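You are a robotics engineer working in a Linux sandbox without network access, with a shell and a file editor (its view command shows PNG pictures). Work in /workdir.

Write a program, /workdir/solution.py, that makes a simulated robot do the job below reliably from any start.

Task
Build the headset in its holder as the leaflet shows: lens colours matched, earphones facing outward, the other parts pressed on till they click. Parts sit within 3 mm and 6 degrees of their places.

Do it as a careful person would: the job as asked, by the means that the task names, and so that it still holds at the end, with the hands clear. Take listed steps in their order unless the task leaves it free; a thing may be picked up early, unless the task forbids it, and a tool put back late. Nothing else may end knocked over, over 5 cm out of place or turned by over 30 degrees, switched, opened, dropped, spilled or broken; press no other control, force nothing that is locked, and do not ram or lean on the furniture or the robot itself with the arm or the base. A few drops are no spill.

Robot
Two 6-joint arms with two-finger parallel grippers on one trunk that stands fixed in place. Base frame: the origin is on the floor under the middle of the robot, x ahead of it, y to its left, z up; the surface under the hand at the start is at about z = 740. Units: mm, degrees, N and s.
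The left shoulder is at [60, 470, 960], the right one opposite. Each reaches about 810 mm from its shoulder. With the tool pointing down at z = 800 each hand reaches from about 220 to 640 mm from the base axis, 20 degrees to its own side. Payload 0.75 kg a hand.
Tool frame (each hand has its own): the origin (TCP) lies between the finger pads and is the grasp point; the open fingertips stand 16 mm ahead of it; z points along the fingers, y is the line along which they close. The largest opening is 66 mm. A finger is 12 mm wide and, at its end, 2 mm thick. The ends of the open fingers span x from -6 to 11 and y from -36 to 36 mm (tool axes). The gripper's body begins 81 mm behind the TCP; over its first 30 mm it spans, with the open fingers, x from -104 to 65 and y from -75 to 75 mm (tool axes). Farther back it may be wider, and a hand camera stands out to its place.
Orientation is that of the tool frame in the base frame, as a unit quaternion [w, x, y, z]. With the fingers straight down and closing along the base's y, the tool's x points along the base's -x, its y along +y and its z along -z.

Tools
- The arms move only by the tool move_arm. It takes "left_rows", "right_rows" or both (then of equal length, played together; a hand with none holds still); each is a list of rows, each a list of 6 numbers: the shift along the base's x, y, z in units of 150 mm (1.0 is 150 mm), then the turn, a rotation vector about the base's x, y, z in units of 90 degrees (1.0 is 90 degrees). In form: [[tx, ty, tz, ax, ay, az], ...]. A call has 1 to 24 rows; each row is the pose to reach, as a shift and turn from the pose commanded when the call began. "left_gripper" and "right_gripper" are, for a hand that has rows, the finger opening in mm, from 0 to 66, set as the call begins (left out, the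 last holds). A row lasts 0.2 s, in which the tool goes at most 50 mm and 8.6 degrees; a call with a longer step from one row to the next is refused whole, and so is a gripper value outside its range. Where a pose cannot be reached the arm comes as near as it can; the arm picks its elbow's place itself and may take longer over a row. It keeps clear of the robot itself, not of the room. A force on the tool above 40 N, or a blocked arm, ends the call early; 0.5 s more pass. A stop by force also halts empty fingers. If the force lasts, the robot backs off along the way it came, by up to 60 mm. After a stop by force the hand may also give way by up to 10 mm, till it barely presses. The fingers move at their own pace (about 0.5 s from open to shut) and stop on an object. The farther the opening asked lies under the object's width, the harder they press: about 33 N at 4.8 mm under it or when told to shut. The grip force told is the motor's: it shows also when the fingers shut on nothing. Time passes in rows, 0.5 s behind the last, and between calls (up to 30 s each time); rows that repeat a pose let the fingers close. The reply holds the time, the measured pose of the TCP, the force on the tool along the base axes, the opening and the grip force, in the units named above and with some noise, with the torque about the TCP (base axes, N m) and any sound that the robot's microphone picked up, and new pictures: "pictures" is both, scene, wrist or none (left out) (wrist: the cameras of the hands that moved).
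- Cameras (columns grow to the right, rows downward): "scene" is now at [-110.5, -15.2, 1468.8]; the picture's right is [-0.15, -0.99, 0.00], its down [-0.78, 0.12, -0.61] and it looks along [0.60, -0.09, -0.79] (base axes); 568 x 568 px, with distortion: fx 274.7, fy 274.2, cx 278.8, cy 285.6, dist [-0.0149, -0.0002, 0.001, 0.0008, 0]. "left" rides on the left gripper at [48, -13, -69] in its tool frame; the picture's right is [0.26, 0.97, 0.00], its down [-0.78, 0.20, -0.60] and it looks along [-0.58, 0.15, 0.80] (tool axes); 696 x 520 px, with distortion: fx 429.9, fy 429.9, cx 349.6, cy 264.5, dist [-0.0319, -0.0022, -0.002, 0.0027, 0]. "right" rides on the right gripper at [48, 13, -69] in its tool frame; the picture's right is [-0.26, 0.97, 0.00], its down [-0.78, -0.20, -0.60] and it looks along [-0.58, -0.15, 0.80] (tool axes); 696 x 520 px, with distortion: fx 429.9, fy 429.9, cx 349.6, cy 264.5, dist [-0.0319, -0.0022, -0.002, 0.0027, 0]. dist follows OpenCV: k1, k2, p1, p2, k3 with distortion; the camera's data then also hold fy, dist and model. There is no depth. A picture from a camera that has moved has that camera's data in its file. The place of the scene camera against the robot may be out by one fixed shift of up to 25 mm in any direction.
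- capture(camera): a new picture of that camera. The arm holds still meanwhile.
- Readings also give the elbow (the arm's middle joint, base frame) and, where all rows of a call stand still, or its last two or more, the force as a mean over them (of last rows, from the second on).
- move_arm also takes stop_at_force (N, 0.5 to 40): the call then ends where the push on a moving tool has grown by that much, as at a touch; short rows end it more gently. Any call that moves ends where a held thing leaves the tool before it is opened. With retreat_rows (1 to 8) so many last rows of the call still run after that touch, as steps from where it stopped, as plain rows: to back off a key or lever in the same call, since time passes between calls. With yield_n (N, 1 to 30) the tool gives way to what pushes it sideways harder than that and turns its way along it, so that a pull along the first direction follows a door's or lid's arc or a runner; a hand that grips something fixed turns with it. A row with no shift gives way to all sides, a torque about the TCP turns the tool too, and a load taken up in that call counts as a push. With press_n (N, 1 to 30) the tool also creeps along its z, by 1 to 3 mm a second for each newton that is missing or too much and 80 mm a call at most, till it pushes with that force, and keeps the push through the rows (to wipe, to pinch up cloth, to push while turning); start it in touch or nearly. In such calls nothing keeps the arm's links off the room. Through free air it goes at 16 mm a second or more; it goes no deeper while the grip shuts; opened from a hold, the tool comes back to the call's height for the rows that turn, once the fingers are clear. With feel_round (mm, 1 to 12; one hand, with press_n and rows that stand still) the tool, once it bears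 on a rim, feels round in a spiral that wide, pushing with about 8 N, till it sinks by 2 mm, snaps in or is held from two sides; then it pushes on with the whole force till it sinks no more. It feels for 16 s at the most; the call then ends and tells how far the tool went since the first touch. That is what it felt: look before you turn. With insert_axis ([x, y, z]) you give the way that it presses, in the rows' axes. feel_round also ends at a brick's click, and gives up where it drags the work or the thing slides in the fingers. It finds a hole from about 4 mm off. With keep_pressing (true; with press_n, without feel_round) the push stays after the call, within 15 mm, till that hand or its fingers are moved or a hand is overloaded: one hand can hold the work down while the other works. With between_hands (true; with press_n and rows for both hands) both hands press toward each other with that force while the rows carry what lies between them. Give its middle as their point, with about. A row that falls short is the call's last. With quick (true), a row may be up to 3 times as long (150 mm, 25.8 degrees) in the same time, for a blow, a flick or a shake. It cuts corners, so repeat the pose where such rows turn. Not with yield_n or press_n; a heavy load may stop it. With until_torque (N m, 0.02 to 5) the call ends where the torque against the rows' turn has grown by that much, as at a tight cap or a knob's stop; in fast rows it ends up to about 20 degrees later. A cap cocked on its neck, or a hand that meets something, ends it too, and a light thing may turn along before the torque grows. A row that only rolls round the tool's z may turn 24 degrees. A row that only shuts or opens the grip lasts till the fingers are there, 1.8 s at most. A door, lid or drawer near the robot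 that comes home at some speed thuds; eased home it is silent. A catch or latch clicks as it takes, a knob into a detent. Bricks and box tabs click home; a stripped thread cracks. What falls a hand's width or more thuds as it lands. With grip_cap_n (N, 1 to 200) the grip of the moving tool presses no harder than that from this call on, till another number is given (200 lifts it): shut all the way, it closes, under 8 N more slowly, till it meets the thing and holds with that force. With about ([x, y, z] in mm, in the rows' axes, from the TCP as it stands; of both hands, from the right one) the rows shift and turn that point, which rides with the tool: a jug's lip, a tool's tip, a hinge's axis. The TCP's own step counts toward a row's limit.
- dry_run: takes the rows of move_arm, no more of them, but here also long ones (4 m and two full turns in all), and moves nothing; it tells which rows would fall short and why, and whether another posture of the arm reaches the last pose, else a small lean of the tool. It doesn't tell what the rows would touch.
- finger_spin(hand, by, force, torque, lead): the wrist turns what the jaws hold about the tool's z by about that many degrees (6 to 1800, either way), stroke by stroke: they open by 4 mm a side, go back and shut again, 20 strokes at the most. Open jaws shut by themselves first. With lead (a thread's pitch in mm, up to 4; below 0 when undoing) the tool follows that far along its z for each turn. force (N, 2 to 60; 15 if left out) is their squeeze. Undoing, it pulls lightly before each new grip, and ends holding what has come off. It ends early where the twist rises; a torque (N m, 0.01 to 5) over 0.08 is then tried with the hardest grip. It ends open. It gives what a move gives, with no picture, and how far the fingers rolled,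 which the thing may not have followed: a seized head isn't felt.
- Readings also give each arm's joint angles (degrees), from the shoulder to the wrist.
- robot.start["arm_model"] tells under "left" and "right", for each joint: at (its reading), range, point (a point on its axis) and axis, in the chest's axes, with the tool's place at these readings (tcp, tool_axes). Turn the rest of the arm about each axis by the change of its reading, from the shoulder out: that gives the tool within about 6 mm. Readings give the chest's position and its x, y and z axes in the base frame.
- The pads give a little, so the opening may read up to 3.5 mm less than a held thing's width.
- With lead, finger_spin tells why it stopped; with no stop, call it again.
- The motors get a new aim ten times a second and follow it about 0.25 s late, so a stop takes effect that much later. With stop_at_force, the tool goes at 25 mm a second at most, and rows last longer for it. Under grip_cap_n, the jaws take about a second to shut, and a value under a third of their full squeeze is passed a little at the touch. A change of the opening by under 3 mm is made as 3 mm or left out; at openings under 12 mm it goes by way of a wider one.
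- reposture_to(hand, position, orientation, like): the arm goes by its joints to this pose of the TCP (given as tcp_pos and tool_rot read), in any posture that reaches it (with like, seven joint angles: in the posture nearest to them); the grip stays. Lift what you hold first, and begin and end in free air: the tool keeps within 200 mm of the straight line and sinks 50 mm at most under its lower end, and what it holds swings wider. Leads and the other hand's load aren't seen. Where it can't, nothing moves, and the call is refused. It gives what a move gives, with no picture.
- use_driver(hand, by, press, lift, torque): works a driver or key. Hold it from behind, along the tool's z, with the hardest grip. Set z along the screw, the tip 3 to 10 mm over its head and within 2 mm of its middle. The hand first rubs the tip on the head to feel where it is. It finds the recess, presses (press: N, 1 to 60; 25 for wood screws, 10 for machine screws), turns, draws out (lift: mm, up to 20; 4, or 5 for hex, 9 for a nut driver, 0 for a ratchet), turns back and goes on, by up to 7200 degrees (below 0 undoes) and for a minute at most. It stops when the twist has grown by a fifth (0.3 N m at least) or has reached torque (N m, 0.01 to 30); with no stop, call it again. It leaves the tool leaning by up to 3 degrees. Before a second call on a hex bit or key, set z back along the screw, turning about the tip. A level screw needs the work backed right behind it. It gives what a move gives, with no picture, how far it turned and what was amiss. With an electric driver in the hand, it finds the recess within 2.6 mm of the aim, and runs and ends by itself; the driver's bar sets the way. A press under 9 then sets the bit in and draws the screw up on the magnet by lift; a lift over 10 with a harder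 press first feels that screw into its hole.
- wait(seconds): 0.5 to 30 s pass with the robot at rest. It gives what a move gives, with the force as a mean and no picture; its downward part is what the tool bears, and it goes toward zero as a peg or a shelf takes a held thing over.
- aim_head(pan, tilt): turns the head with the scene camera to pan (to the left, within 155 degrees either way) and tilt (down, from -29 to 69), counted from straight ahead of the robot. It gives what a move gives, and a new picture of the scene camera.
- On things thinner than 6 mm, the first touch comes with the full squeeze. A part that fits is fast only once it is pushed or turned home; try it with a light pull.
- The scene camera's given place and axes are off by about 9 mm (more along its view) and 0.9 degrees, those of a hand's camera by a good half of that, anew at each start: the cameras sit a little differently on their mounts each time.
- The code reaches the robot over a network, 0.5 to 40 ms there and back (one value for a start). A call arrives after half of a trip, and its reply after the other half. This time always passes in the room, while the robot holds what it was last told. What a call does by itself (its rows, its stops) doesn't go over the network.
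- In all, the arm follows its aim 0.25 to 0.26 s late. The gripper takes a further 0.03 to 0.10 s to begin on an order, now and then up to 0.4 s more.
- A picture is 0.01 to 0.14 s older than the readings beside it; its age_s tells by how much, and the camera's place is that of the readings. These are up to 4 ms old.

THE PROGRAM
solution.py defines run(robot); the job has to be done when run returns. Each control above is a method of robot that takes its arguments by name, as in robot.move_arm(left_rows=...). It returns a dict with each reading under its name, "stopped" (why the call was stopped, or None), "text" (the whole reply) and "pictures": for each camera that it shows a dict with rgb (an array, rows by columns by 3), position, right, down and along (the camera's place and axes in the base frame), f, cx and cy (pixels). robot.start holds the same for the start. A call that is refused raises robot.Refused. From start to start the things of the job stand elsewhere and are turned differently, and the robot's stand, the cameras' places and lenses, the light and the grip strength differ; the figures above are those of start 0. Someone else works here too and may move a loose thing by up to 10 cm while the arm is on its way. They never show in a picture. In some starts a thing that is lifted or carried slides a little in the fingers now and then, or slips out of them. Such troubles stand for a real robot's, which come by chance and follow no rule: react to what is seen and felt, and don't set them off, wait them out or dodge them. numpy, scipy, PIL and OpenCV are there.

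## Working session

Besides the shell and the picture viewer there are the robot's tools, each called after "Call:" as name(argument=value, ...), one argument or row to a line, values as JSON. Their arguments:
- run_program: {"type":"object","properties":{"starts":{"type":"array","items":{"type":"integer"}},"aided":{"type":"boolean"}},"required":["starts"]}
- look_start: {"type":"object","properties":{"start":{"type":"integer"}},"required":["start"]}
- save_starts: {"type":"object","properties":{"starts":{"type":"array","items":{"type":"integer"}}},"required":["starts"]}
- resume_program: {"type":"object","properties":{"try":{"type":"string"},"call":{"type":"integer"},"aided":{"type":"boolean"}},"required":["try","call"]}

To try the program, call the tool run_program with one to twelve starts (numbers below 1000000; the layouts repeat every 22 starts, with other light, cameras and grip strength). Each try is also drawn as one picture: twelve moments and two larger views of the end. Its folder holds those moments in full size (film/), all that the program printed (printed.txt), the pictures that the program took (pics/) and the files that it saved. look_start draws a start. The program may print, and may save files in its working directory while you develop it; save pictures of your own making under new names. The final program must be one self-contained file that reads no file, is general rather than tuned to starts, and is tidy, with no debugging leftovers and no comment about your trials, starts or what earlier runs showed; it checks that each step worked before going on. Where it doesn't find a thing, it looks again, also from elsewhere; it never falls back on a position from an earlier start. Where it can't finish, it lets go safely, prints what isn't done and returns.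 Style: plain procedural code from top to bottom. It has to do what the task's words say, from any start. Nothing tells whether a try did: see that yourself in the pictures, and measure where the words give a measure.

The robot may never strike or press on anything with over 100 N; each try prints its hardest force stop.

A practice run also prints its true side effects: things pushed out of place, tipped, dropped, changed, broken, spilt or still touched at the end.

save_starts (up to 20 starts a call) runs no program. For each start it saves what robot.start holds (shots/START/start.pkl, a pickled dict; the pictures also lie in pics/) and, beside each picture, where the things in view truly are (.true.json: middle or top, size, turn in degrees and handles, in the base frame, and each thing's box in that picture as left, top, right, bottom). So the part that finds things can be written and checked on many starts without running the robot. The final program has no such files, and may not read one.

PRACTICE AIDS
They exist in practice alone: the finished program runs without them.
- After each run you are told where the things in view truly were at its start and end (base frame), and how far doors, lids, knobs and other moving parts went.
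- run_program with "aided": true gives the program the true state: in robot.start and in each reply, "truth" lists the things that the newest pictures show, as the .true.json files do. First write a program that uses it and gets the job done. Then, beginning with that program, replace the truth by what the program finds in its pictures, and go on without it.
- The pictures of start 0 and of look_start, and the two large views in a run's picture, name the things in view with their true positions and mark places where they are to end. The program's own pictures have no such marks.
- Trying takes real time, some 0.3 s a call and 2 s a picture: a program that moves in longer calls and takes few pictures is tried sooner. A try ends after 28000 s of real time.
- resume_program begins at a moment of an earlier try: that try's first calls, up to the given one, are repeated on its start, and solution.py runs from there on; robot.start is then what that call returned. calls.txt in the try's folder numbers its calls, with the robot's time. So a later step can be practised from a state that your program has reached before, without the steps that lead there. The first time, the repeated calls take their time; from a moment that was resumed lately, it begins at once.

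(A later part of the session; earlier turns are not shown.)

```bash
cd /workdir; cat src/2models.py; cat src/4belief.py
```

```text
# ---------------------------------------------------------------- the things (mm, origin under the middle)

TABLE = 740.0
WHITE, GREY, DARK, BLACK = (205, 203, 197), (112, 110, 110), (50, 48, 47), (36, 34, 33)
BLUE, ORANGE, TEAL, FINGER_BLACK = (45, 75, 135), (205, 95, 22), (55, 85, 110), (11, 11, 11)
X, Y, Z = np.eye(3)
SLOTS = {"left strap arm": -80, "right strap arm": -20}


def body_model():
    solids = [(WHITE, rounded(51, 98.1, 12, (0, 8), (0, 43.6), (0.45, 44.65), (1.5, 45.1))),
              (DARK, rounded(45.1, 73, 6.3, (0, 44), (0, 47.6))),
              (WHITE, slab(48.6, 77.2, 45.1, 52.3), slab(46.5, 74.5, 45.1, 52.3)),
              ((80, 80, 82), slab(9.1, 13.15, 47.6, 53.3, x=-34), slab(7.5, 11.5, 47.6, 53.3, x=-34))]
    for side, colour in ((1, BLUE), (-1, ORANGE)):
        solids.append((colour, *(drum((r, 47.6), (r, 54.35), y=32 * side) + 3 * X for r in (23.9, 21.5))))
        solids.append((WHITE, slab(15.25, 6.3, 45.1, 65.1, y=87.1 * side), slab(12.5, 3.5, 45.1, 65.1, y=87.1 * side)))
    return shape(*solids)


def holder_model():
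    slots = [(TEAL, slab(7.9, 16.7, 3.3, 20.9, x, -178), slab(3.5, 12.5, 3.3, 20.9, x, -178)) for x in SLOTS.values()]
    return shape((TEAL, slab(62, 109, 0, 22.2), slab(51.8, 99.1, 0, 22.2)), (TEAL, slab(62.85, 109.9, 0, 7.1)),
                 (TEAL, slab(50, 22, 0, 3.3, -50, -178)), *slots)


def barrel_model(colour):
    return shape((BLACK, drum((20.9, 0), (20.9, 20))), (colour, drum((21, 7.8), (21, 17.2))),
                 (DARK, drum((18.15, 20), (18.15, 25.3))), ((32, 37, 50), drum((14.6, 24.3), (14.6, 25.4))))


def ring_model(colour):
    return shape((colour, drum((23.07, 0), (23.07, 10.1)), drum((19.3, 0), (19.3, 10.1))))


def cushion_model(squash=np.eye(4)):
    walls = [(73.8, 5.9, 0, 40), (5.9, 45.9, -67.9, 0), (5.9, 45.9, 67.9, 0), (25.8, 5.9, -48, -40), (25.8, 5.9, 48, -40)]
    pads = [rounded(a, b, 5, (1, 24.8), (0, 27.8), (0, 32.6), (1.3, 35.5), (4.2, 36.8)) + [x, y, 0] for a, b, x, y in walls]
    return shape(*[(BLACK, apply(squash, slab(a, b, 0, 24.8, x, y))) for a, b, x, y in walls], *[((62, 61, 62), apply(squash, pad)) for pad in pads])


def band_model():
    def arc(wide, high, half, angles):
        return np.array([(wide * np.cos(t), y, 19.8 + high * np.sin(t)) for t in np.radians(angles) for y in (-half, half)])

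    whole, pad = np.linspace(0, 180, 25), np.linspace(30.5, 149.5, 9)
    return shape(*[(WHITE, slab(6.3, 15.1, 0, 20.7, x), slab(3.5, 12.5, 0, 16, x)) for x in (-87.1, 87.1)],
                 (WHITE, arc(92, 46.1, 14.75, whole), arc(84.3, 39, 14.75, whole)),
                 *[((58, 56, 56), np.vstack([arc(84.3, 39, 19.2, pad[k:k + 2]), arc(76.2, 29.7, 19.2, pad[k:k + 2])])) for k in range(8)],
                 (WHITE, rounded(39, 22.5, 4, (3.9, 58), (2, 58.5), (0.5, 60), (0, 62), (0, 73.8), (0.5, 75.8), (2, 77.3), (3.9, 77.8))), (GREY, drum((4.9, 77.8), (4.9, 85.8), sides=12)))


def finger_solids():
    wedge = np.array([(x, y, 15.4) for x in (-0.46, 9.53) for y in (-0.34, 0.93)] + [(x, y, -38.8) for x in (-19.6, 20.6) for y in (4.8, 24)])
    knuckle = [(18.8 + 9.4 * np.cos(t), -49.4 + 9.4 * np.sin(t)) for t in np.radians(np.arange(-30, 130, 15))]
    return wedge, np.array([(x, 1.13 - 0.0954 * z + y, z) for x, z in knuckle + [(-15.8, -28), (-24, -50), (-18, -70), (8.3, -70)] for y in (0, 18.65)])


BODY, HOLDER = body_model(), holder_model()
TABLE_TOP = shape((WOOD, box(-252, 450, -600, 362, -20, -3)))
LEAFLET_LEAN = turn("y", 30)
LEAFLET = shape(((215, 212, 196), apply(LEAFLET_LEAN, box(0, 4, -210, 210, 2, 306))))
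NOSE = shape((GREY, slab(10.85, 6.6, 0, 11.2)), (GREY, np.vstack([slab(10.85, 6.6, 11.2, 11.3), slab(5.55, 6.15, 23.4, 23.5)])))
STRAP = shape(((170, 168, 165), rounded(2.95, 11.9, 1.4, (0, 0), (0, 126.5), (0.4, 127.5), (1.3, 127.9))), (GREY, slab(5.8, 14.85, 46, 48.85)))
EARPHONE = shape((BLACK, slab(6.15, 15.05, 0, 35.5), slab(3.6, 12.6, 0, 35.5)),
                 (BLACK, rounded(18, 16.9, 9.35, (0, 6.15), (0, 15.5), (2, 17.5))[:, ::-1] + 17.9 * Z))
DIAL = shape((GREY, drum((16.95, 0), (16.95, 11.75), (16.75, 12.5), (16.2, 13.05), (15.45, 13.25))))
FINGER = finger_solids()
PALM = shape((FINGER_BLACK, box(-22, 28, -75, 75, -111, -72)), (FINGER_BLACK, box(28, 65, -32, 32, -111, -58)),
             (FINGER_BLACK, box(-104, -22, -23, 23, -135, -92)), (FINGER_BLACK, box(-30, 30, -30, 30, -225, -111)))
FOREARM_MODEL = shape((FINGER_BLACK, box(-30, 30, -35, 35, -300, 25)))
PAD = np.array([4.5, 0, 12.4])


def grasps(*pinches):
    """Tool poses in a part's frame, with widths and costs, from (point, closing axis, width, cost) pinches."""
    poses, rest = [], []
    for point, axis, width, cost in pinches:
        ahead = np.cross(axis, X if abs(axis[2]) > 0.9 else Z)
        for y in (axis, -axis):
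            for angle in np.arange(0, 360, 7.5):
                poses.append(pose(point, np.c_[np.cross(y, ahead), y, ahead]) @ turn("y", angle) @ pose(-PAD))
                rest.append((width, cost))
    return np.array(poses), *np.array(rest).T


def round_grasps(width, *heights):
    return grasps(*[(z * Z, turn("z", a)[:3, 0], width, cost) for z, cost in heights for a in range(0, 180, 15)])


def standing(model, T):
    """A pose turned as T, in which a model's lowest point is at height zero."""
    return pose(-(model["points"] @ T[2, :3]).min() * Z, T[:3, :3])


def part(model, goal, turns, held_by, depth, mouth, rests, press):
    """goal: its pose on the body; turns: in how many turns it fits there; depth: how far it goes in;
    mouth: the half sizes of its joint along the body's x and y, below zero where it goes over a peg;
    rests: the ways it can lie on the table, the usual one first, each with the risk of setting it down so; press: where to push it home."""
    flat = [(turn("z", 360 * k / turns) @ held_by[0]).reshape(-1, 16) for k in range(turns)]
    return {"model": model, "goal": goal, "round": turns > 2, "twins": cKDTree(flat[0]).query(flat)[1],
            "grasps": held_by[0], "widths": held_by[1], "costs": held_by[2], "depth": depth,
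            "mouth": np.array(mouth, float), "press": np.array(press, float),
            "rests": [(standing(model, rest), risk) for rest, risk in rests]}


def parts_list():
    """The parts in the leaflet's order."""
    upright, on_side, upside_down, quarter, never = np.eye(4), turn("x", 90), turn("x", 180), turn("z", 90), np.inf
    parts = {"nose guard": part(
        NOSE, pose([-34, 0, 48]) @ quarter, 2,
        grasps((13 * Z, Y, 14, 0), *[((0, y, z), X, 22, 0.5) for y in (-1.5, 1.5) for z in (8, 12)],
               *[((0, y, 12), Z, 24, 1.5) for y in (-1.5, 1.5)]),
        6, (7, 11), [(on_side, 2), (upright, 2), (turn("y", 90), never), (turn("y", 113), never)], [(0, 0, 24)])}
    colours = (("blue", BLUE, 32), ("orange", ORANGE, -32))
    for name, colour, y in colours:
        parts[f"{name} lens barrel"] = part(barrel_model(colour), pose([3, y, 48]), 24, round_grasps(42, (15, 0)),
                                            7, (21, 21), [(upright, 2), (on_side, 8), (upside_down, never)], [(0, 0, 26)])
    for name, colour, y in colours:
        parts[f"{name} lens ring"] = part(ring_model(colour), pose([3, y, 68]), 24, round_grasps(46, (5.5, 0), (7.5, 0.2)),
                                          6, (-18.5, -18.5), [(upright, 2)], [(21, 0, 11)])
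    parts["face cushion"] = part(
        cushion_model(), pose([0, 0, 48]) @ turn("z", -90), 1,
        grasps(*[((x, 40, 24), Y, 12, abs(x) / 60) for x in (-30, 0, 30)], *[((x, y, 24), X, 12, 1) for x in (-68, 68) for y in (-12, 12)],
               *[((x, -40, 24), Y, 12, 1.5) for x in (-40, 40)]),
        5, (46, 74), [(upright, 2), (upside_down, never)], [(-68, 0, 38), (68, 0, 38)])
    sides = (("left", 1), ("right", -1))
    for name, side in sides:
        parts[f"{name} strap arm"] = part(
            STRAP, pose([0, 87 * side, 48]) @ quarter, 2,
            grasps(*[(z * Z, axis, width, z / 150 + cost) for z in (70, 90) for axis, width, cost in ((X, 6, 0), (Y, 24, 0.3))]),
            18, (12, 3), [(turn("y", 92.2), 3), (turn("y", 86.3), never)], [(0, 0, 128)])
    for name, side in sides:
        parts[f"{name} earphone"] = part(
            EARPHONE, pose([0, 87 * side, 97.5]) @ turn("z", 90 * side), 1,
            grasps(((6, 0, 20), X, 24, 0), ((10, 0, 20), Y, 34, 0.3)),
            78.5, (-12, -3), [(upright, 2), (turn("y", 90), 4), (turn("y", -90), 4), (on_side, 4), (turn("x", -90), 4)], [])
    parts["head band"] = part(
        band_model(), pose([0, 0, 160]) @ quarter, 2,
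        grasps(*[((0, y, 63.5), Z, 28.5, 0) for y in (-12, 12)], (66 * Z, Y, 45, 0),
               *[((x, y, 12), X, 12.6, 4) for x in (-87, 87) for y in (-3, 3)]),
        16, (-12, -90), [(turn("x", 83), 2), (upright, 2)], [(16, 0, 78)])
    parts["strap dial"] = part(DIAL, pose([0, 0, 238]), 24, round_grasps(34, (6.5, 0), (8.5, 0.2)), 8, (-5, -5), [(upright, 2)], [(0, 0, 14)])
    return parts


PARTS = parts_list()
CLICKING = [name for name, p in PARTS.items() if len(p["press"])]
SMALL = [name for name, p in PARTS.items() if np.ptp(p["model"]["points"], axis=0).max() < 40]
MODELS = {"body": BODY, "holder": HOLDER, "leaflet": LEAFLET, **{name: p["model"] for name, p in PARTS.items()}}
# ---------------------------------------------------------------- what is believed: one Kalman filter over all poses

FRAMES = [hand + kind for hand in HANDS for kind in (" base", "", " camera")] + ["scene camera", *MODELS]
SLOT = {name: slice(6 * i, 6 * i + 6) for i, name in enumerate(FRAMES + [hand + " joints" for hand in HANDS])}
STATES = 6 * len(SLOT)
DRIFT = np.array([0.5] * 3 + [0.1] * 3)
BELIEF = {}
ARM = {}


def believe(name, parent, T, spread):
    """Starts a frame anew: its pose in its parent, and the doubt about it (mm and degrees)."""
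    BELIEF["parent"][name], BELIEF["pose"][name] = parent, T
    BELIEF["cov"][SLOT[name]] = BELIEF["cov"][:, SLOT[name]] = 0
    doubt(name, spread)


def doubt(name, spread, pivot=None):
    """Adds doubt about a frame: shifts along its parent's axes, and turns about its origin or a pivot."""
    slopes = np.diag(np.array(spread, float))
    if pivot is not None:
        slopes = carried(slopes, pose(pivot), BELIEF["pose"][name])
    BELIEF["cov"][SLOT[name], SLOT[name]] += slopes @ slopes.T


def forget(name):
    BELIEF["parent"].pop(name, None)


def known():
    return [name for name in MODELS if name in BELIEF["parent"]]


def loose_parts():
    return [name for name in known() if name in PARTS and BELIEF["parent"][name] is None]


def carried(slopes, source, target):
    """Slopes of a frame's nudge, turned into those of another frame that rides with it."""
    return np.vstack([slopes[:3] + np.radians(np.cross(slopes[3:].T, target[:3, 3] - source[:3, 3])).T, slopes[3:]])


def turned(T, slopes):
    return np.vstack([T[:3, :3] @ slopes[:3], T[:3, :3] @ slopes[3:]])


def frame(name):
    """A frame's pose in the room, and the slopes of its nudge with the filter's states."""
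    if name is None:
        return np.eye(4), np.zeros((6, STATES))
    above, slopes = frame(BELIEF["parent"][name])
    if name in HANDS:
        q, base = ARM[name]["q"] + BELIEF["joints"][name], above
        above = base @ links(name, q)[6]
        slopes = carried(slopes, base, above)
        slopes[:, SLOT[name + " joints"]] = turned(base, joint_slopes(name, q))
    T = above @ BELIEF["pose"][name]
    slopes = carried(slopes, above, T)
    slopes[:, SLOT[name]] = turned(above, np.eye(6))
    return T, slopes


def where(name):
    return frame(name)[0]


def relative(name, other):
    """The pose of one frame in another, and its slopes."""
    (T, slopes), (O, others) = frame(name), frame(other)
    return inv(O) @ T, turned(inv(O), slopes - carried(others, O, T))


def attach(name, parent, spread):
    """Lets a thing ride with another frame from now on."""
    change = np.eye(STATES)
    BELIEF["pose"][name], change[SLOT[name]] = relative(name, parent)
    BELIEF["parent"][name], BELIEF["cov"] = parent, change @ BELIEF["cov"] @ change.T
    doubt(name, spread)


def moved_by(hand, travel):
    """What the arm's model leaves unexplained changes slowly along the hand's way."""
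    kept, slot = np.exp(-travel / 300), SLOT[hand]
    BELIEF["pose"][hand] = nudged(np.eye(4), kept * between(np.eye(4), BELIEF["pose"][hand]))
    BELIEF["cov"][slot] *= kept
    BELIEF["cov"][:, slot] *= kept
    doubt(hand, DRIFT * np.sqrt(1.02 - kept ** 2))


def shift_belief(start, step):
    BELIEF["pose"] = {name: nudged(T, step[SLOT[name]]) for name, T in start["pose"].items()}
    BELIEF["joints"] = {hand: q + step[SLOT[hand + " joints"]] for hand, q in start["joints"].items()}


def weigh(cov, slopes, weight, misses):
    """The filter's step and new covariance after some measurements."""
    cov = np.linalg.solve(np.eye(STATES) + cov @ (slopes.T * weight) @ slopes, cov)
    return cov @ (slopes.T @ (weight * misses)), (cov + cov.T) / 2


def constrain(name, other, wanted, spread):
    """Takes in that a frame has a certain pose in another, within some spread."""
    T, slopes = relative(name, other)
    step, BELIEF["cov"] = weigh(BELIEF["cov"], slopes, 1 / np.square(spread, dtype=float), between(T, wanted))
    shift_belief(BELIEF, step)


def begin_belief(start):
    BELIEF.update(parent={}, pose={}, joints={}, cov=np.zeros((STATES, STATES)))
    for hand in HANDS:
        q = told_angles(start, hand)
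        ARM[hand] = {"q": q, "width": start[f"{hand}_gripper_width"], "aim": resting_aim(hand, q), "bias": np.zeros(6)}
        BELIEF["joints"][hand] = np.zeros(6)
        doubt(hand + " joints", [1, 1, 1, 2, 2, 2])
        believe(hand + " base", None, pose(SHOULDER[hand]), [4, 4, 4, 0.3, 0.3, 0.3])
        believe(hand, hand + " base", np.eye(4), DRIFT)
        believe(hand + " camera", hand, inv(told_pose(start, hand)) @ prepare(start["pictures"][hand])["told"], [5, 5, 5, 0.5, 0.5, 0.5])


def tool_at(hand, q):
    """Where the tool truly is when the joints read so."""
    return BELIEF["pose"][hand + " base"] @ links(hand, q + BELIEF["joints"][hand])[6] @ BELIEF["pose"][hand]


def reading_for(hand, T):
    """What the joints read when the tool truly has this pose."""
    return angles_for(hand, inv(BELIEF["pose"][hand + " base"]) @ T @ inv(BELIEF["pose"][hand])) - BELIEF["joints"][hand]


# ---------------------------------------------------------------- measuring in pictures


@functools.lru_cache(maxsize=64)
def fingers_model(width):
    return shape(*[(FINGER_BLACK, points * [1, side, 1] + side * width / 2 * Y) for side in (1, -1) for points in FINGER])


def arm_solids(hand):
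    """The fingers, the palm and the forearm, each with its pose."""
    forearm = where(hand + " base") @ links(hand, ARM[hand]["q"] + BELIEF["joints"][hand])[3]
    return [(fingers_model(round(ARM[hand]["width"], 1)), where(hand)), (PALM, where(hand)), (FOREARM_MODEL, forearm)]


def scene_of(camera):
    """Names of all that may show in a camera's picture, and their models with poses in the camera."""
    to_camera = inv(where(camera))
    members = [("table", TABLE_TOP, pose(where("body")[:3, 3] if known() else 0))] + [(name, MODELS[name], where(name)) for name in known()]
    for hand in HANDS:
        members += [(hand, *solid) for solid in arm_solids(hand)[:1 if camera == hand + " camera" else 3]]
    return [m[0] for m in members], [(model, to_camera @ T) for _, model, T in members], to_camera[:3, 2]


def outline_slopes(view, camera, names):
    """The outline points of the named things, and the slopes of their places with the filter's states."""
    members, scene, up = scene_of(camera)
    edges = outline(view, scene, up, [members.index(name) for name in names])
    slopes, owned = np.zeros((len(edges["owner"]), STATES)), {}
    for name in names:
        owned[name] = own = edges["owner"] == members.index(name)
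        T, moves = relative(name, camera)
        slopes[own] = pixel_slopes(view, T, edges["points"][own], edges["normal"][own]) @ moves
    return edges, slopes, owned


def unsure(slopes, cov):
    """How many pixels an outline may be off."""
    return np.sqrt(((slopes @ cov) * slopes).sum() / max(len(slopes), 1))


def best_draw(view, edges, slopes, cov):
    """The shifts of an outline's points for the best of many poses drawn from the belief."""
    spread = unsure(slopes, cov)
    shifts, alike = edge_matches(view, edges, int(min(3.5 * spread, 80)))
    values, vectors = np.linalg.eigh(slopes @ cov @ slopes.T)
    draws = np.random.default_rng(0).normal(size=(3000, 6))
    predicted = 1.2 * draws * np.sqrt(np.abs(values[-6:])) @ vectors[:, -6:].T
    score = (alike ** 3 * np.exp(-0.5 * ((shifts - predicted[..., None]) / (1 + spread / 6)) ** 2)).max(2).mean(1)
    return predicted[np.argmax(score - 0.002 * (draws ** 2).sum(1))]


def without_swell(rows, weight, edges, owned):
    """Measurements of outlines, less what it would explain if a small part were drawn a little too wide or narrow all round."""
    for own in (own for name, own in owned.items() if own.any() and name in SMALL):
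        outward = np.sign(((edges["pixels"][own] - edges["pixels"][own].mean(0)) * edges["normal"][own]).sum(1))
        total = weight[own].sum() + 1e-9
        rows[own] -= (1 - (1 + 0.7 ** 2 * total) ** -0.5) * np.outer(outward, outward * weight[own] @ rows[own] / total)
    return rows


def fit_picture(view, camera, names):
    """Pulls the belief onto the edges in a picture; tells for each thing in view which share of its outline fits."""
    start, step, rough = dict(BELIEF), np.zeros(STATES), BELIEF["cov"]
    edges, slopes, owned = outline_slopes(view, camera, names)
    names = sorted((name for name in names if owned[name].sum() >= 12), key=lambda name: -owned[name].sum())
    if not names:
        return {}
    for name, sliding in itertools.product(names, (True, False)):
        own = owned[name]
        spread, mine = unsure(slopes[own], rough), {key: value[own] for key, value in edges.items()}
        if spread < 4 or own.sum() < 12 or sliding and name in HANDS:
            continue
        if sliding:
            asked = mine["normal"] @ best_shift(view, mine, min(4 * spread, 90), 2 + (spread > 12))[0]
        else:
            asked = best_draw(view, mine, slopes[own], rough)
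        change, rough = weigh(rough, slopes[own], np.full(own.sum(), (0.15 if sliding else 0.4) / own.sum()), asked)
        step += change
        shift_belief(start, step)
        edges, slopes, owned = outline_slopes(view, camera, names)
    widest = max(unsure(slopes[own], rough) for own in owned.values())
    for reach in (20, 12, 6, 3)[int(widest < 3) + int(widest < 1):]:
        if len(slopes) < 12:
            return dict.fromkeys(names, 0.0)
        shifts, alike = edge_matches(view, edges, reach)
        drawn = slopes @ step
        share = sum(own / (1 + own.sum() / 60) for own in owned.values())
        for spread in np.maximum(reach / np.array([2, 3, 4]), 1):
            asked, trust = pull(shifts, alike, slopes @ step - drawn, spread)
            weight = trust * share / (0.3 + 0.4 * spread) ** 2
            rows = without_swell(np.c_[slopes, asked + drawn], weight, edges, owned)
            step, BELIEF["cov"] = weigh(start["cov"], rows[:, :-1], weight, rows[:, -1])
        shift_belief(start, step)
        if reach > 3:
            edges, slopes, owned = outline_slopes(view, camera, names)
    return {name: float(trust[own].sum() / max(own.sum(), 12)) for name, own in owned.items()}


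def observe(view, camera, names):
    """Takes in a picture, leaving out the things that don't fit it; tells how well each thing in view fits."""
    before, failed = copy.deepcopy(BELIEF), {}
    while True:
        fits = fit_picture(view, camera, [name for name in names if name not in failed]) if len(failed) < len(names) else {}
        bad = {name: fit for name, fit in fits.items() if fit < min(FITS, min(fits.values()) + 0.1)}
        if not bad:
            return {**fits, **failed}
        failed.update(bad)
        BELIEF.update(copy.deepcopy(before))


FITS = 0.42
```

```bash
cd /workdir; ls runs | tail -40; echo; grep -h "doesn't click" runs/02[45]*/notes.txt | wc -l; grep -l "doesn't click" runs/0*/notes.txt; echo; cat > t_sd.py <<'EOF'
import glob,re,numpy as np,collections
# heights at set-down, and grip fits at the hover before an insert
H=collections.defaultdict(list); G=collections.defaultdict(list)
for f in sorted(glob.glob('runs/02[2-5]*/notes.txt')):
    L=[l for l in open(f) if '] obs' not in l]
    plan=None; ins=None
    for l in L:
        m=re.search(r"PLAN (.+?) ([\d.inf]+) (left|right) (\d+) (None|body) \[\s*(\S+)\s+(\S+)\s+(\S+?)\s*\]",l)
        if m: plan=m
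        if 'INSERT' in l: ins=re.search(r'INSERT (.+?) (left|right) lean',l).group(1)
        elif ins and ' grip ' in l: G[ins].append(float(l.split('grip')[1].split()[0])); ins=None
        if 'let go' in l and plan and plan.group(5)=='None':
            m2=re.search(r"let go \[\s*(\S+)\s+(\S+)\s+(\S+?)\s*\]",l)
            if m2: H[plan.group(1),plan.group(8)].append(float(m2.group(3)))
for k,v in H.items(): print(k,sorted(v))
for k,v in G.items(): print(k,len(v),sum(x<0.5 for x in v),np.round(np.percentile(v,[0,10,50]),2))
EOF
python3 t_sd.py
```

```text
022_start81
022_start84
022_start85
022_start86
023_start101
023_start104
023_start105
023_start108
023_start109
023_start90
023_start92
023_start93
023_start95
023_start96
023_start98
023_start99
024_start110
024_start111
024_start112
024_start113
024_start114
024_start115
024_start116
024_start117
024_start118
024_start119
024_start120
024_start121
025_start122
025_start123
025_start124
025_start125
025_start126
025_start127
025_start128
025_start129
025_start130
025_start131
025_start136
025_start140

4
runs/025_start140/notes.txt

('right earphone', '740.') [756.0, 756.0, 756.0, 757.0, 757.0, 757.0, 757.0, 758.0, 758.0, 758.0, 758.0, 758.0, 758.0, 759.0, 759.0, 759.0]
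('strap dial', '740.') [745.0, 746.0, 746.0, 746.0, 746.0, 746.0, 747.0, 747.0, 747.0]
('nose guard', '747.') [744.0, 745.0, 745.0, 745.0, 745.0, 745.0, 745.0, 745.0, 745.0, 745.0, 745.0, 746.0, 746.0, 746.0, 746.0, 746.0, 746.0, 747.0, 747.0, 747.0, 747.0, 747.0, 747.0, 747.0, 749.0]
('nose guard', '740.') [747.0, 748.0, 749.0, 749.0, 750.0, 750.0, 750.0, 750.0, 750.0, 750.0, 750.0, 751.0, 751.0, 751.0, 751.0, 751.0, 751.0, 751.0, 751.0, 751.0, 751.0, 751.0, 751.0, 751.0, 752.0, 752.0, 752.0, 752.0, 752.0, 752.0, 752.0, 752.0, 752.0, 752.0, 752.0, 752.0, 752.0, 752.0, 752.0, 752.0, 752.0, 752.0, 752.0, 753.0, 753.0, 753.0, 756.0]
('left earphone', '740.') [756.0, 756.0, 756.0, 756.0, 756.0, 757.0, 757.0, 757.0, 757.0, 757.0, 757.0, 758.0, 758.0, 758.0, 758.0, 758.0, 758.0, 759.0, 760.0, 761.0]
('head band', '755.') [759.0, 760.0, 760.0, 760.0, 760.0, 760.0, 761.0]
('face cushion', '740.') [755.0, 756.0, 756.0, 756.0, 757.0, 757.0, 757.0, 758.0, 758.0, 758.0, 758.0, 758.0, 759.0, 759.0, 759.0, 759.0, 760.0]
('left strap arm', '748.') [745.0, 746.0, 746.0, 746.0, 746.0, 746.0, 746.0, 747.0, 748.0]
('orange lens barrel', '740.') [752.0, 755.0]
('blue lens barrel', '740.') [751.0, 752.0]
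nose guard 46 8 [0.42 0.48 0.56]
blue lens barrel 48 9 [0.41 0.47 0.61]
orange lens barrel 46 13 [0.42 0.45 0.56]
blue lens ring 46 0 [0.64 0.68 0.76]
orange lens ring 46 0 [0.63 0.66 0.71]
face cushion 46 40 [0.3  0.36 0.42]
left strap arm 55 1 [0.37 0.56 0.68]
right strap arm 52 0 [0.51 0.57 0.62]
left earphone 45 1 [0.3  0.55 0.64]
right earphone 45 0 [0.52 0.57 0.66]
head band 45 3 [0.42 0.51 0.57]
strap dial 45 0 [0.59 0.65 0.74]
```

```bash
cd /workdir; cat > t_c2.py <<'EOF'
import glob,re,numpy as np,collections
N=collections.defaultdict(list)
for f in sorted(glob.glob('runs/02[2-5]*/notes.txt')):
    L=[l for l in open(f) if '] obs' not in l]
    ins=None
    for l in L:
        if 'INSERT' in l: ins=re.search(r'INSERT (.+?) (left|right) lean',l).group(1); N[ins].append([f[5:17],0,None])
        elif ins and ' catch ' in l: N[ins][-1][1]+=1
        elif ins and ' grip ' in l and N[ins][-1][2] is None: N[ins][-1][2]=float(l.split('grip')[1].split()[0])
        elif 'let go' in l or 'TROUBLE' in l: ins=None
for k,v in N.items(): print(k,collections.Counter(x[1] for x in v),[x for x in v if x[1]>1])
EOF
python3 t_c2.py; grep -v '] obs' runs/025_start140/notes.txt | sed -n '/MARK build face/,$p' | head -70
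```

```text
nose guard Counter({1: 45, 2: 1}) [['023_start101', 2, 0.5]]
blue lens barrel Counter({1: 48}) []
orange lens barrel Counter({1: 46}) []
blue lens ring Counter({1: 46}) []
orange lens ring Counter({1: 46}) []
face cushion Counter({1: 46}) []
left strap arm Counter({1: 54, 2: 1}) [['023_start93/', 2, 0.68]]
right strap arm Counter({1: 52}) []
left earphone Counter({1: 44, 2: 1}) [['024_start120', 2, 0.64]]
right earphone Counter({1: 45}) []
head band Counter({1: 45}) []
strap dial Counter({1: 42, 2: 3}) [['022_start66/', 2, 0.7], ['023_start90/', 2, 0.67], ['025_start130', 2, 0.62]]
[220 340] MARK build face cushion
[220 340] PLAN face cushion 3.35 left 758 body [ 0.  0. 48.] 
[220 340] TAKE face cushion left 758 lean 14
[229 350]  grip 0.69 8.1 [492. 323. 792.]  
[229 350] INSERT face cushion left lean 15 [ 40.  42.  72.  15.  56. 125.]
[231 354]  grip 0.46 8.9 [-0.2 -3.2 33.5  2.4 -3.2 -1.7]  
[231 354]  catch [ 1. -1.]
[236 361]   bear l 6 [ 3. -1. 11.] [-2.8  1.   5.1  0.9  1.1 -0.3]  
[237 363]   bear l 6 [0. 2. 6.] [ 1.  -2.4  1.3  1.3  1.4 -0.1]  
[238 366]   bear l 8 [ 6. -6.  4.] [ 0.2 -2.1  2.3 -0.  -0.2 -0.2]  
[239 366]  grip 0.51 11.3 [-0.3 -0.5  1.6  2.1 -0.6 -0.4]  
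[240 369]   bear l 7 [-1.  0. 13.] [ 0.3 -1.3  2.4 -0.1 -0.4 -0.3]  
[241 371]   bear l 6 [ 2. -3. 12.] [ 0.3 -1.2  2.7 -0.2 -0.5 -0.2]  
[242 371]  grip 0.53 11.3 [-0.3 -0.3  1.2  2.2 -0.1 -0.6]  
[244 376]  let go [ -4.5   3.6 -10.3   3.1   0.8  -0.8]  
[245 376] FIND face cushion [500.  42. 807.]  
[249 381]  found [495.  43. 808.]   tilt 0
[249 381] POKE face cushion
[254 393]   bear l 5 [-3.  1.  9.] [495.  42. 809.]  
[259 403]   bear r 5 [-4. -4. 12.] [495.  43. 809.]  
[260 405]   bear l 10 [-1.  1. 13.] [495.  43. 809.]  
[261 407]   bear r 10 [-1. -1. 15.] [495.  43. 809.]  
[262 409]   bear l 15 [-2.  1. 16.] [495.  43. 809.]  
[263 411]   bear r 15 [-3. -2. 16.] [495.  43. 809.]  
[264 413]   bear l 20 [ 1. -0. 22.] [495.  43. 809.]  
[265 415]   bear r 20 [-0. -1. 22.] [495.  43. 809.]  
[266 416]   bear l 25 [-1.  1. 25.] [495.  43. 809.]  
[267 418]   bear r 25 [ 2.  3. 25.] [495.  43. 809.]  
[268 420]   bear l 30 [ 0. -1. 28.] [495.  43. 809.]  
[269 422]   bear r 30 [-1.  1. 30.] [495.  43. 809.]  
[270 424]   bear l 34 [-3.  0. 31.] [495.  43. 809.]  
[271 426]   bear r 34 [-1.  1. 29.] [495.  43. 809.]  
[272 428]   bear r 38 [ 7.  5. 37.] [495.  43. 809.]  
[273 430]   ! move_arm  stopped in row 6 (left hand): the force on the tool passed its limit at 42 N (the readings are from after the stop); the commanded pose is now the measured one
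[273 430] TROUBLE the left arm stopped: stopped in row 6 (left hand): the force on the tool passed its limit at 42 N (the readings are from after the stop); the commanded pose is now the measured one
[279 437] FIND face cushion [495.  43. 809.]  
[284 448]  found [494.  41. 810.]   tilt 3
[284 448] MARK build face cushion
[284 448] POKE face cushion
[292 463]   bear l 5 [ 2. -1.  9.] [494.  41. 810.]  
[298 477]   bear r 5 [5. 6. 2.] [494.  41. 810.]  
[299 479]   bear l 10 [-6.  4. 11.] [494.  41. 810.]  
[300 481]   bear r 10 [6. 6. 1.] [494.  41. 810.]  
[301 483]   bear l 15 [ 0.  1. 15.] [494.  41. 810.]  
[302 485]   bear r 15 [6. 6. 2.] [494.  41. 810.]  
[303 487]   bear l 20 [-4.  2. 19.] [494.  41. 810.]  
[304 489]   bear r 20 [2. 4. 1.] [494.  41. 810.]  
[305 491]   bear l 25 [ 4. -1. 26.] [494.  41. 810.]  
[306 493]   bear r 25 [6. 6. 2.] [494.  41. 810.]  
[307 495]   bear l 30 [ 1.  1. 31.] [494.  41. 810.]  
[308 497]   bear r 30 [10.  9.  1.] [494.  41. 810.]  
[309 499]   bear l 34 [ 0.  0. 33.] [494.  41. 810.]  
[310 501]   bear r 34 [8. 7. 1.] [494.  41. 810.]  
[311 503]   bear r 38 [3. 2. 1.] [494.  41. 810.]  
[312 504]   ! move_arm  stopped in row 6 (left hand): the force on the tool passed its limit at 43 N (the readings are from after the stop); the commanded pose is now the measured one
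[312 504] TROUBLE the left arm stopped: stopped in row 6 (left hand): the force on the tool passed its limit at 43 N (the readings are from after the stop); the commanded pose is now the measured one
[318 510] FIND face cushion [494.  41. 810.]  
[325 526]  found [495.  41. 810.]   tilt 3
[325 526] MARK build face cushion
[325 526] POKE face cushion
[333 539]   bear l 5 [-2.  3. 11.] [495.  41. 810.]  
[339 553]   bear r 5 [6. 5. 0.] [495.  41. 810.]  
[340 555]   bear l 10 [-2.  1. 15.] [495.  41. 810.]  
[341 557]   bear r 10 [ 3.  3. -0.] [495.  41. 810.]  
[342 559]   bear l 15 [-4.  3. 18.] [495.  41. 810.]  
[343 561]   bear r 15 [6. 6. 1.] [495.  41. 810.]  
[344 563]   bear l 20 [ 3. -1. 23.] [495.  41. 810.]  
[345 565]   bear r 20 [4. 3. 1.] [495.  41. 810.]  
[346 567]   bear l 25 [-2.  1. 26.] [495.  41. 810.]  
[347 569]   bear r 25 [7. 5. 3.] [495.  41. 810.]  
```

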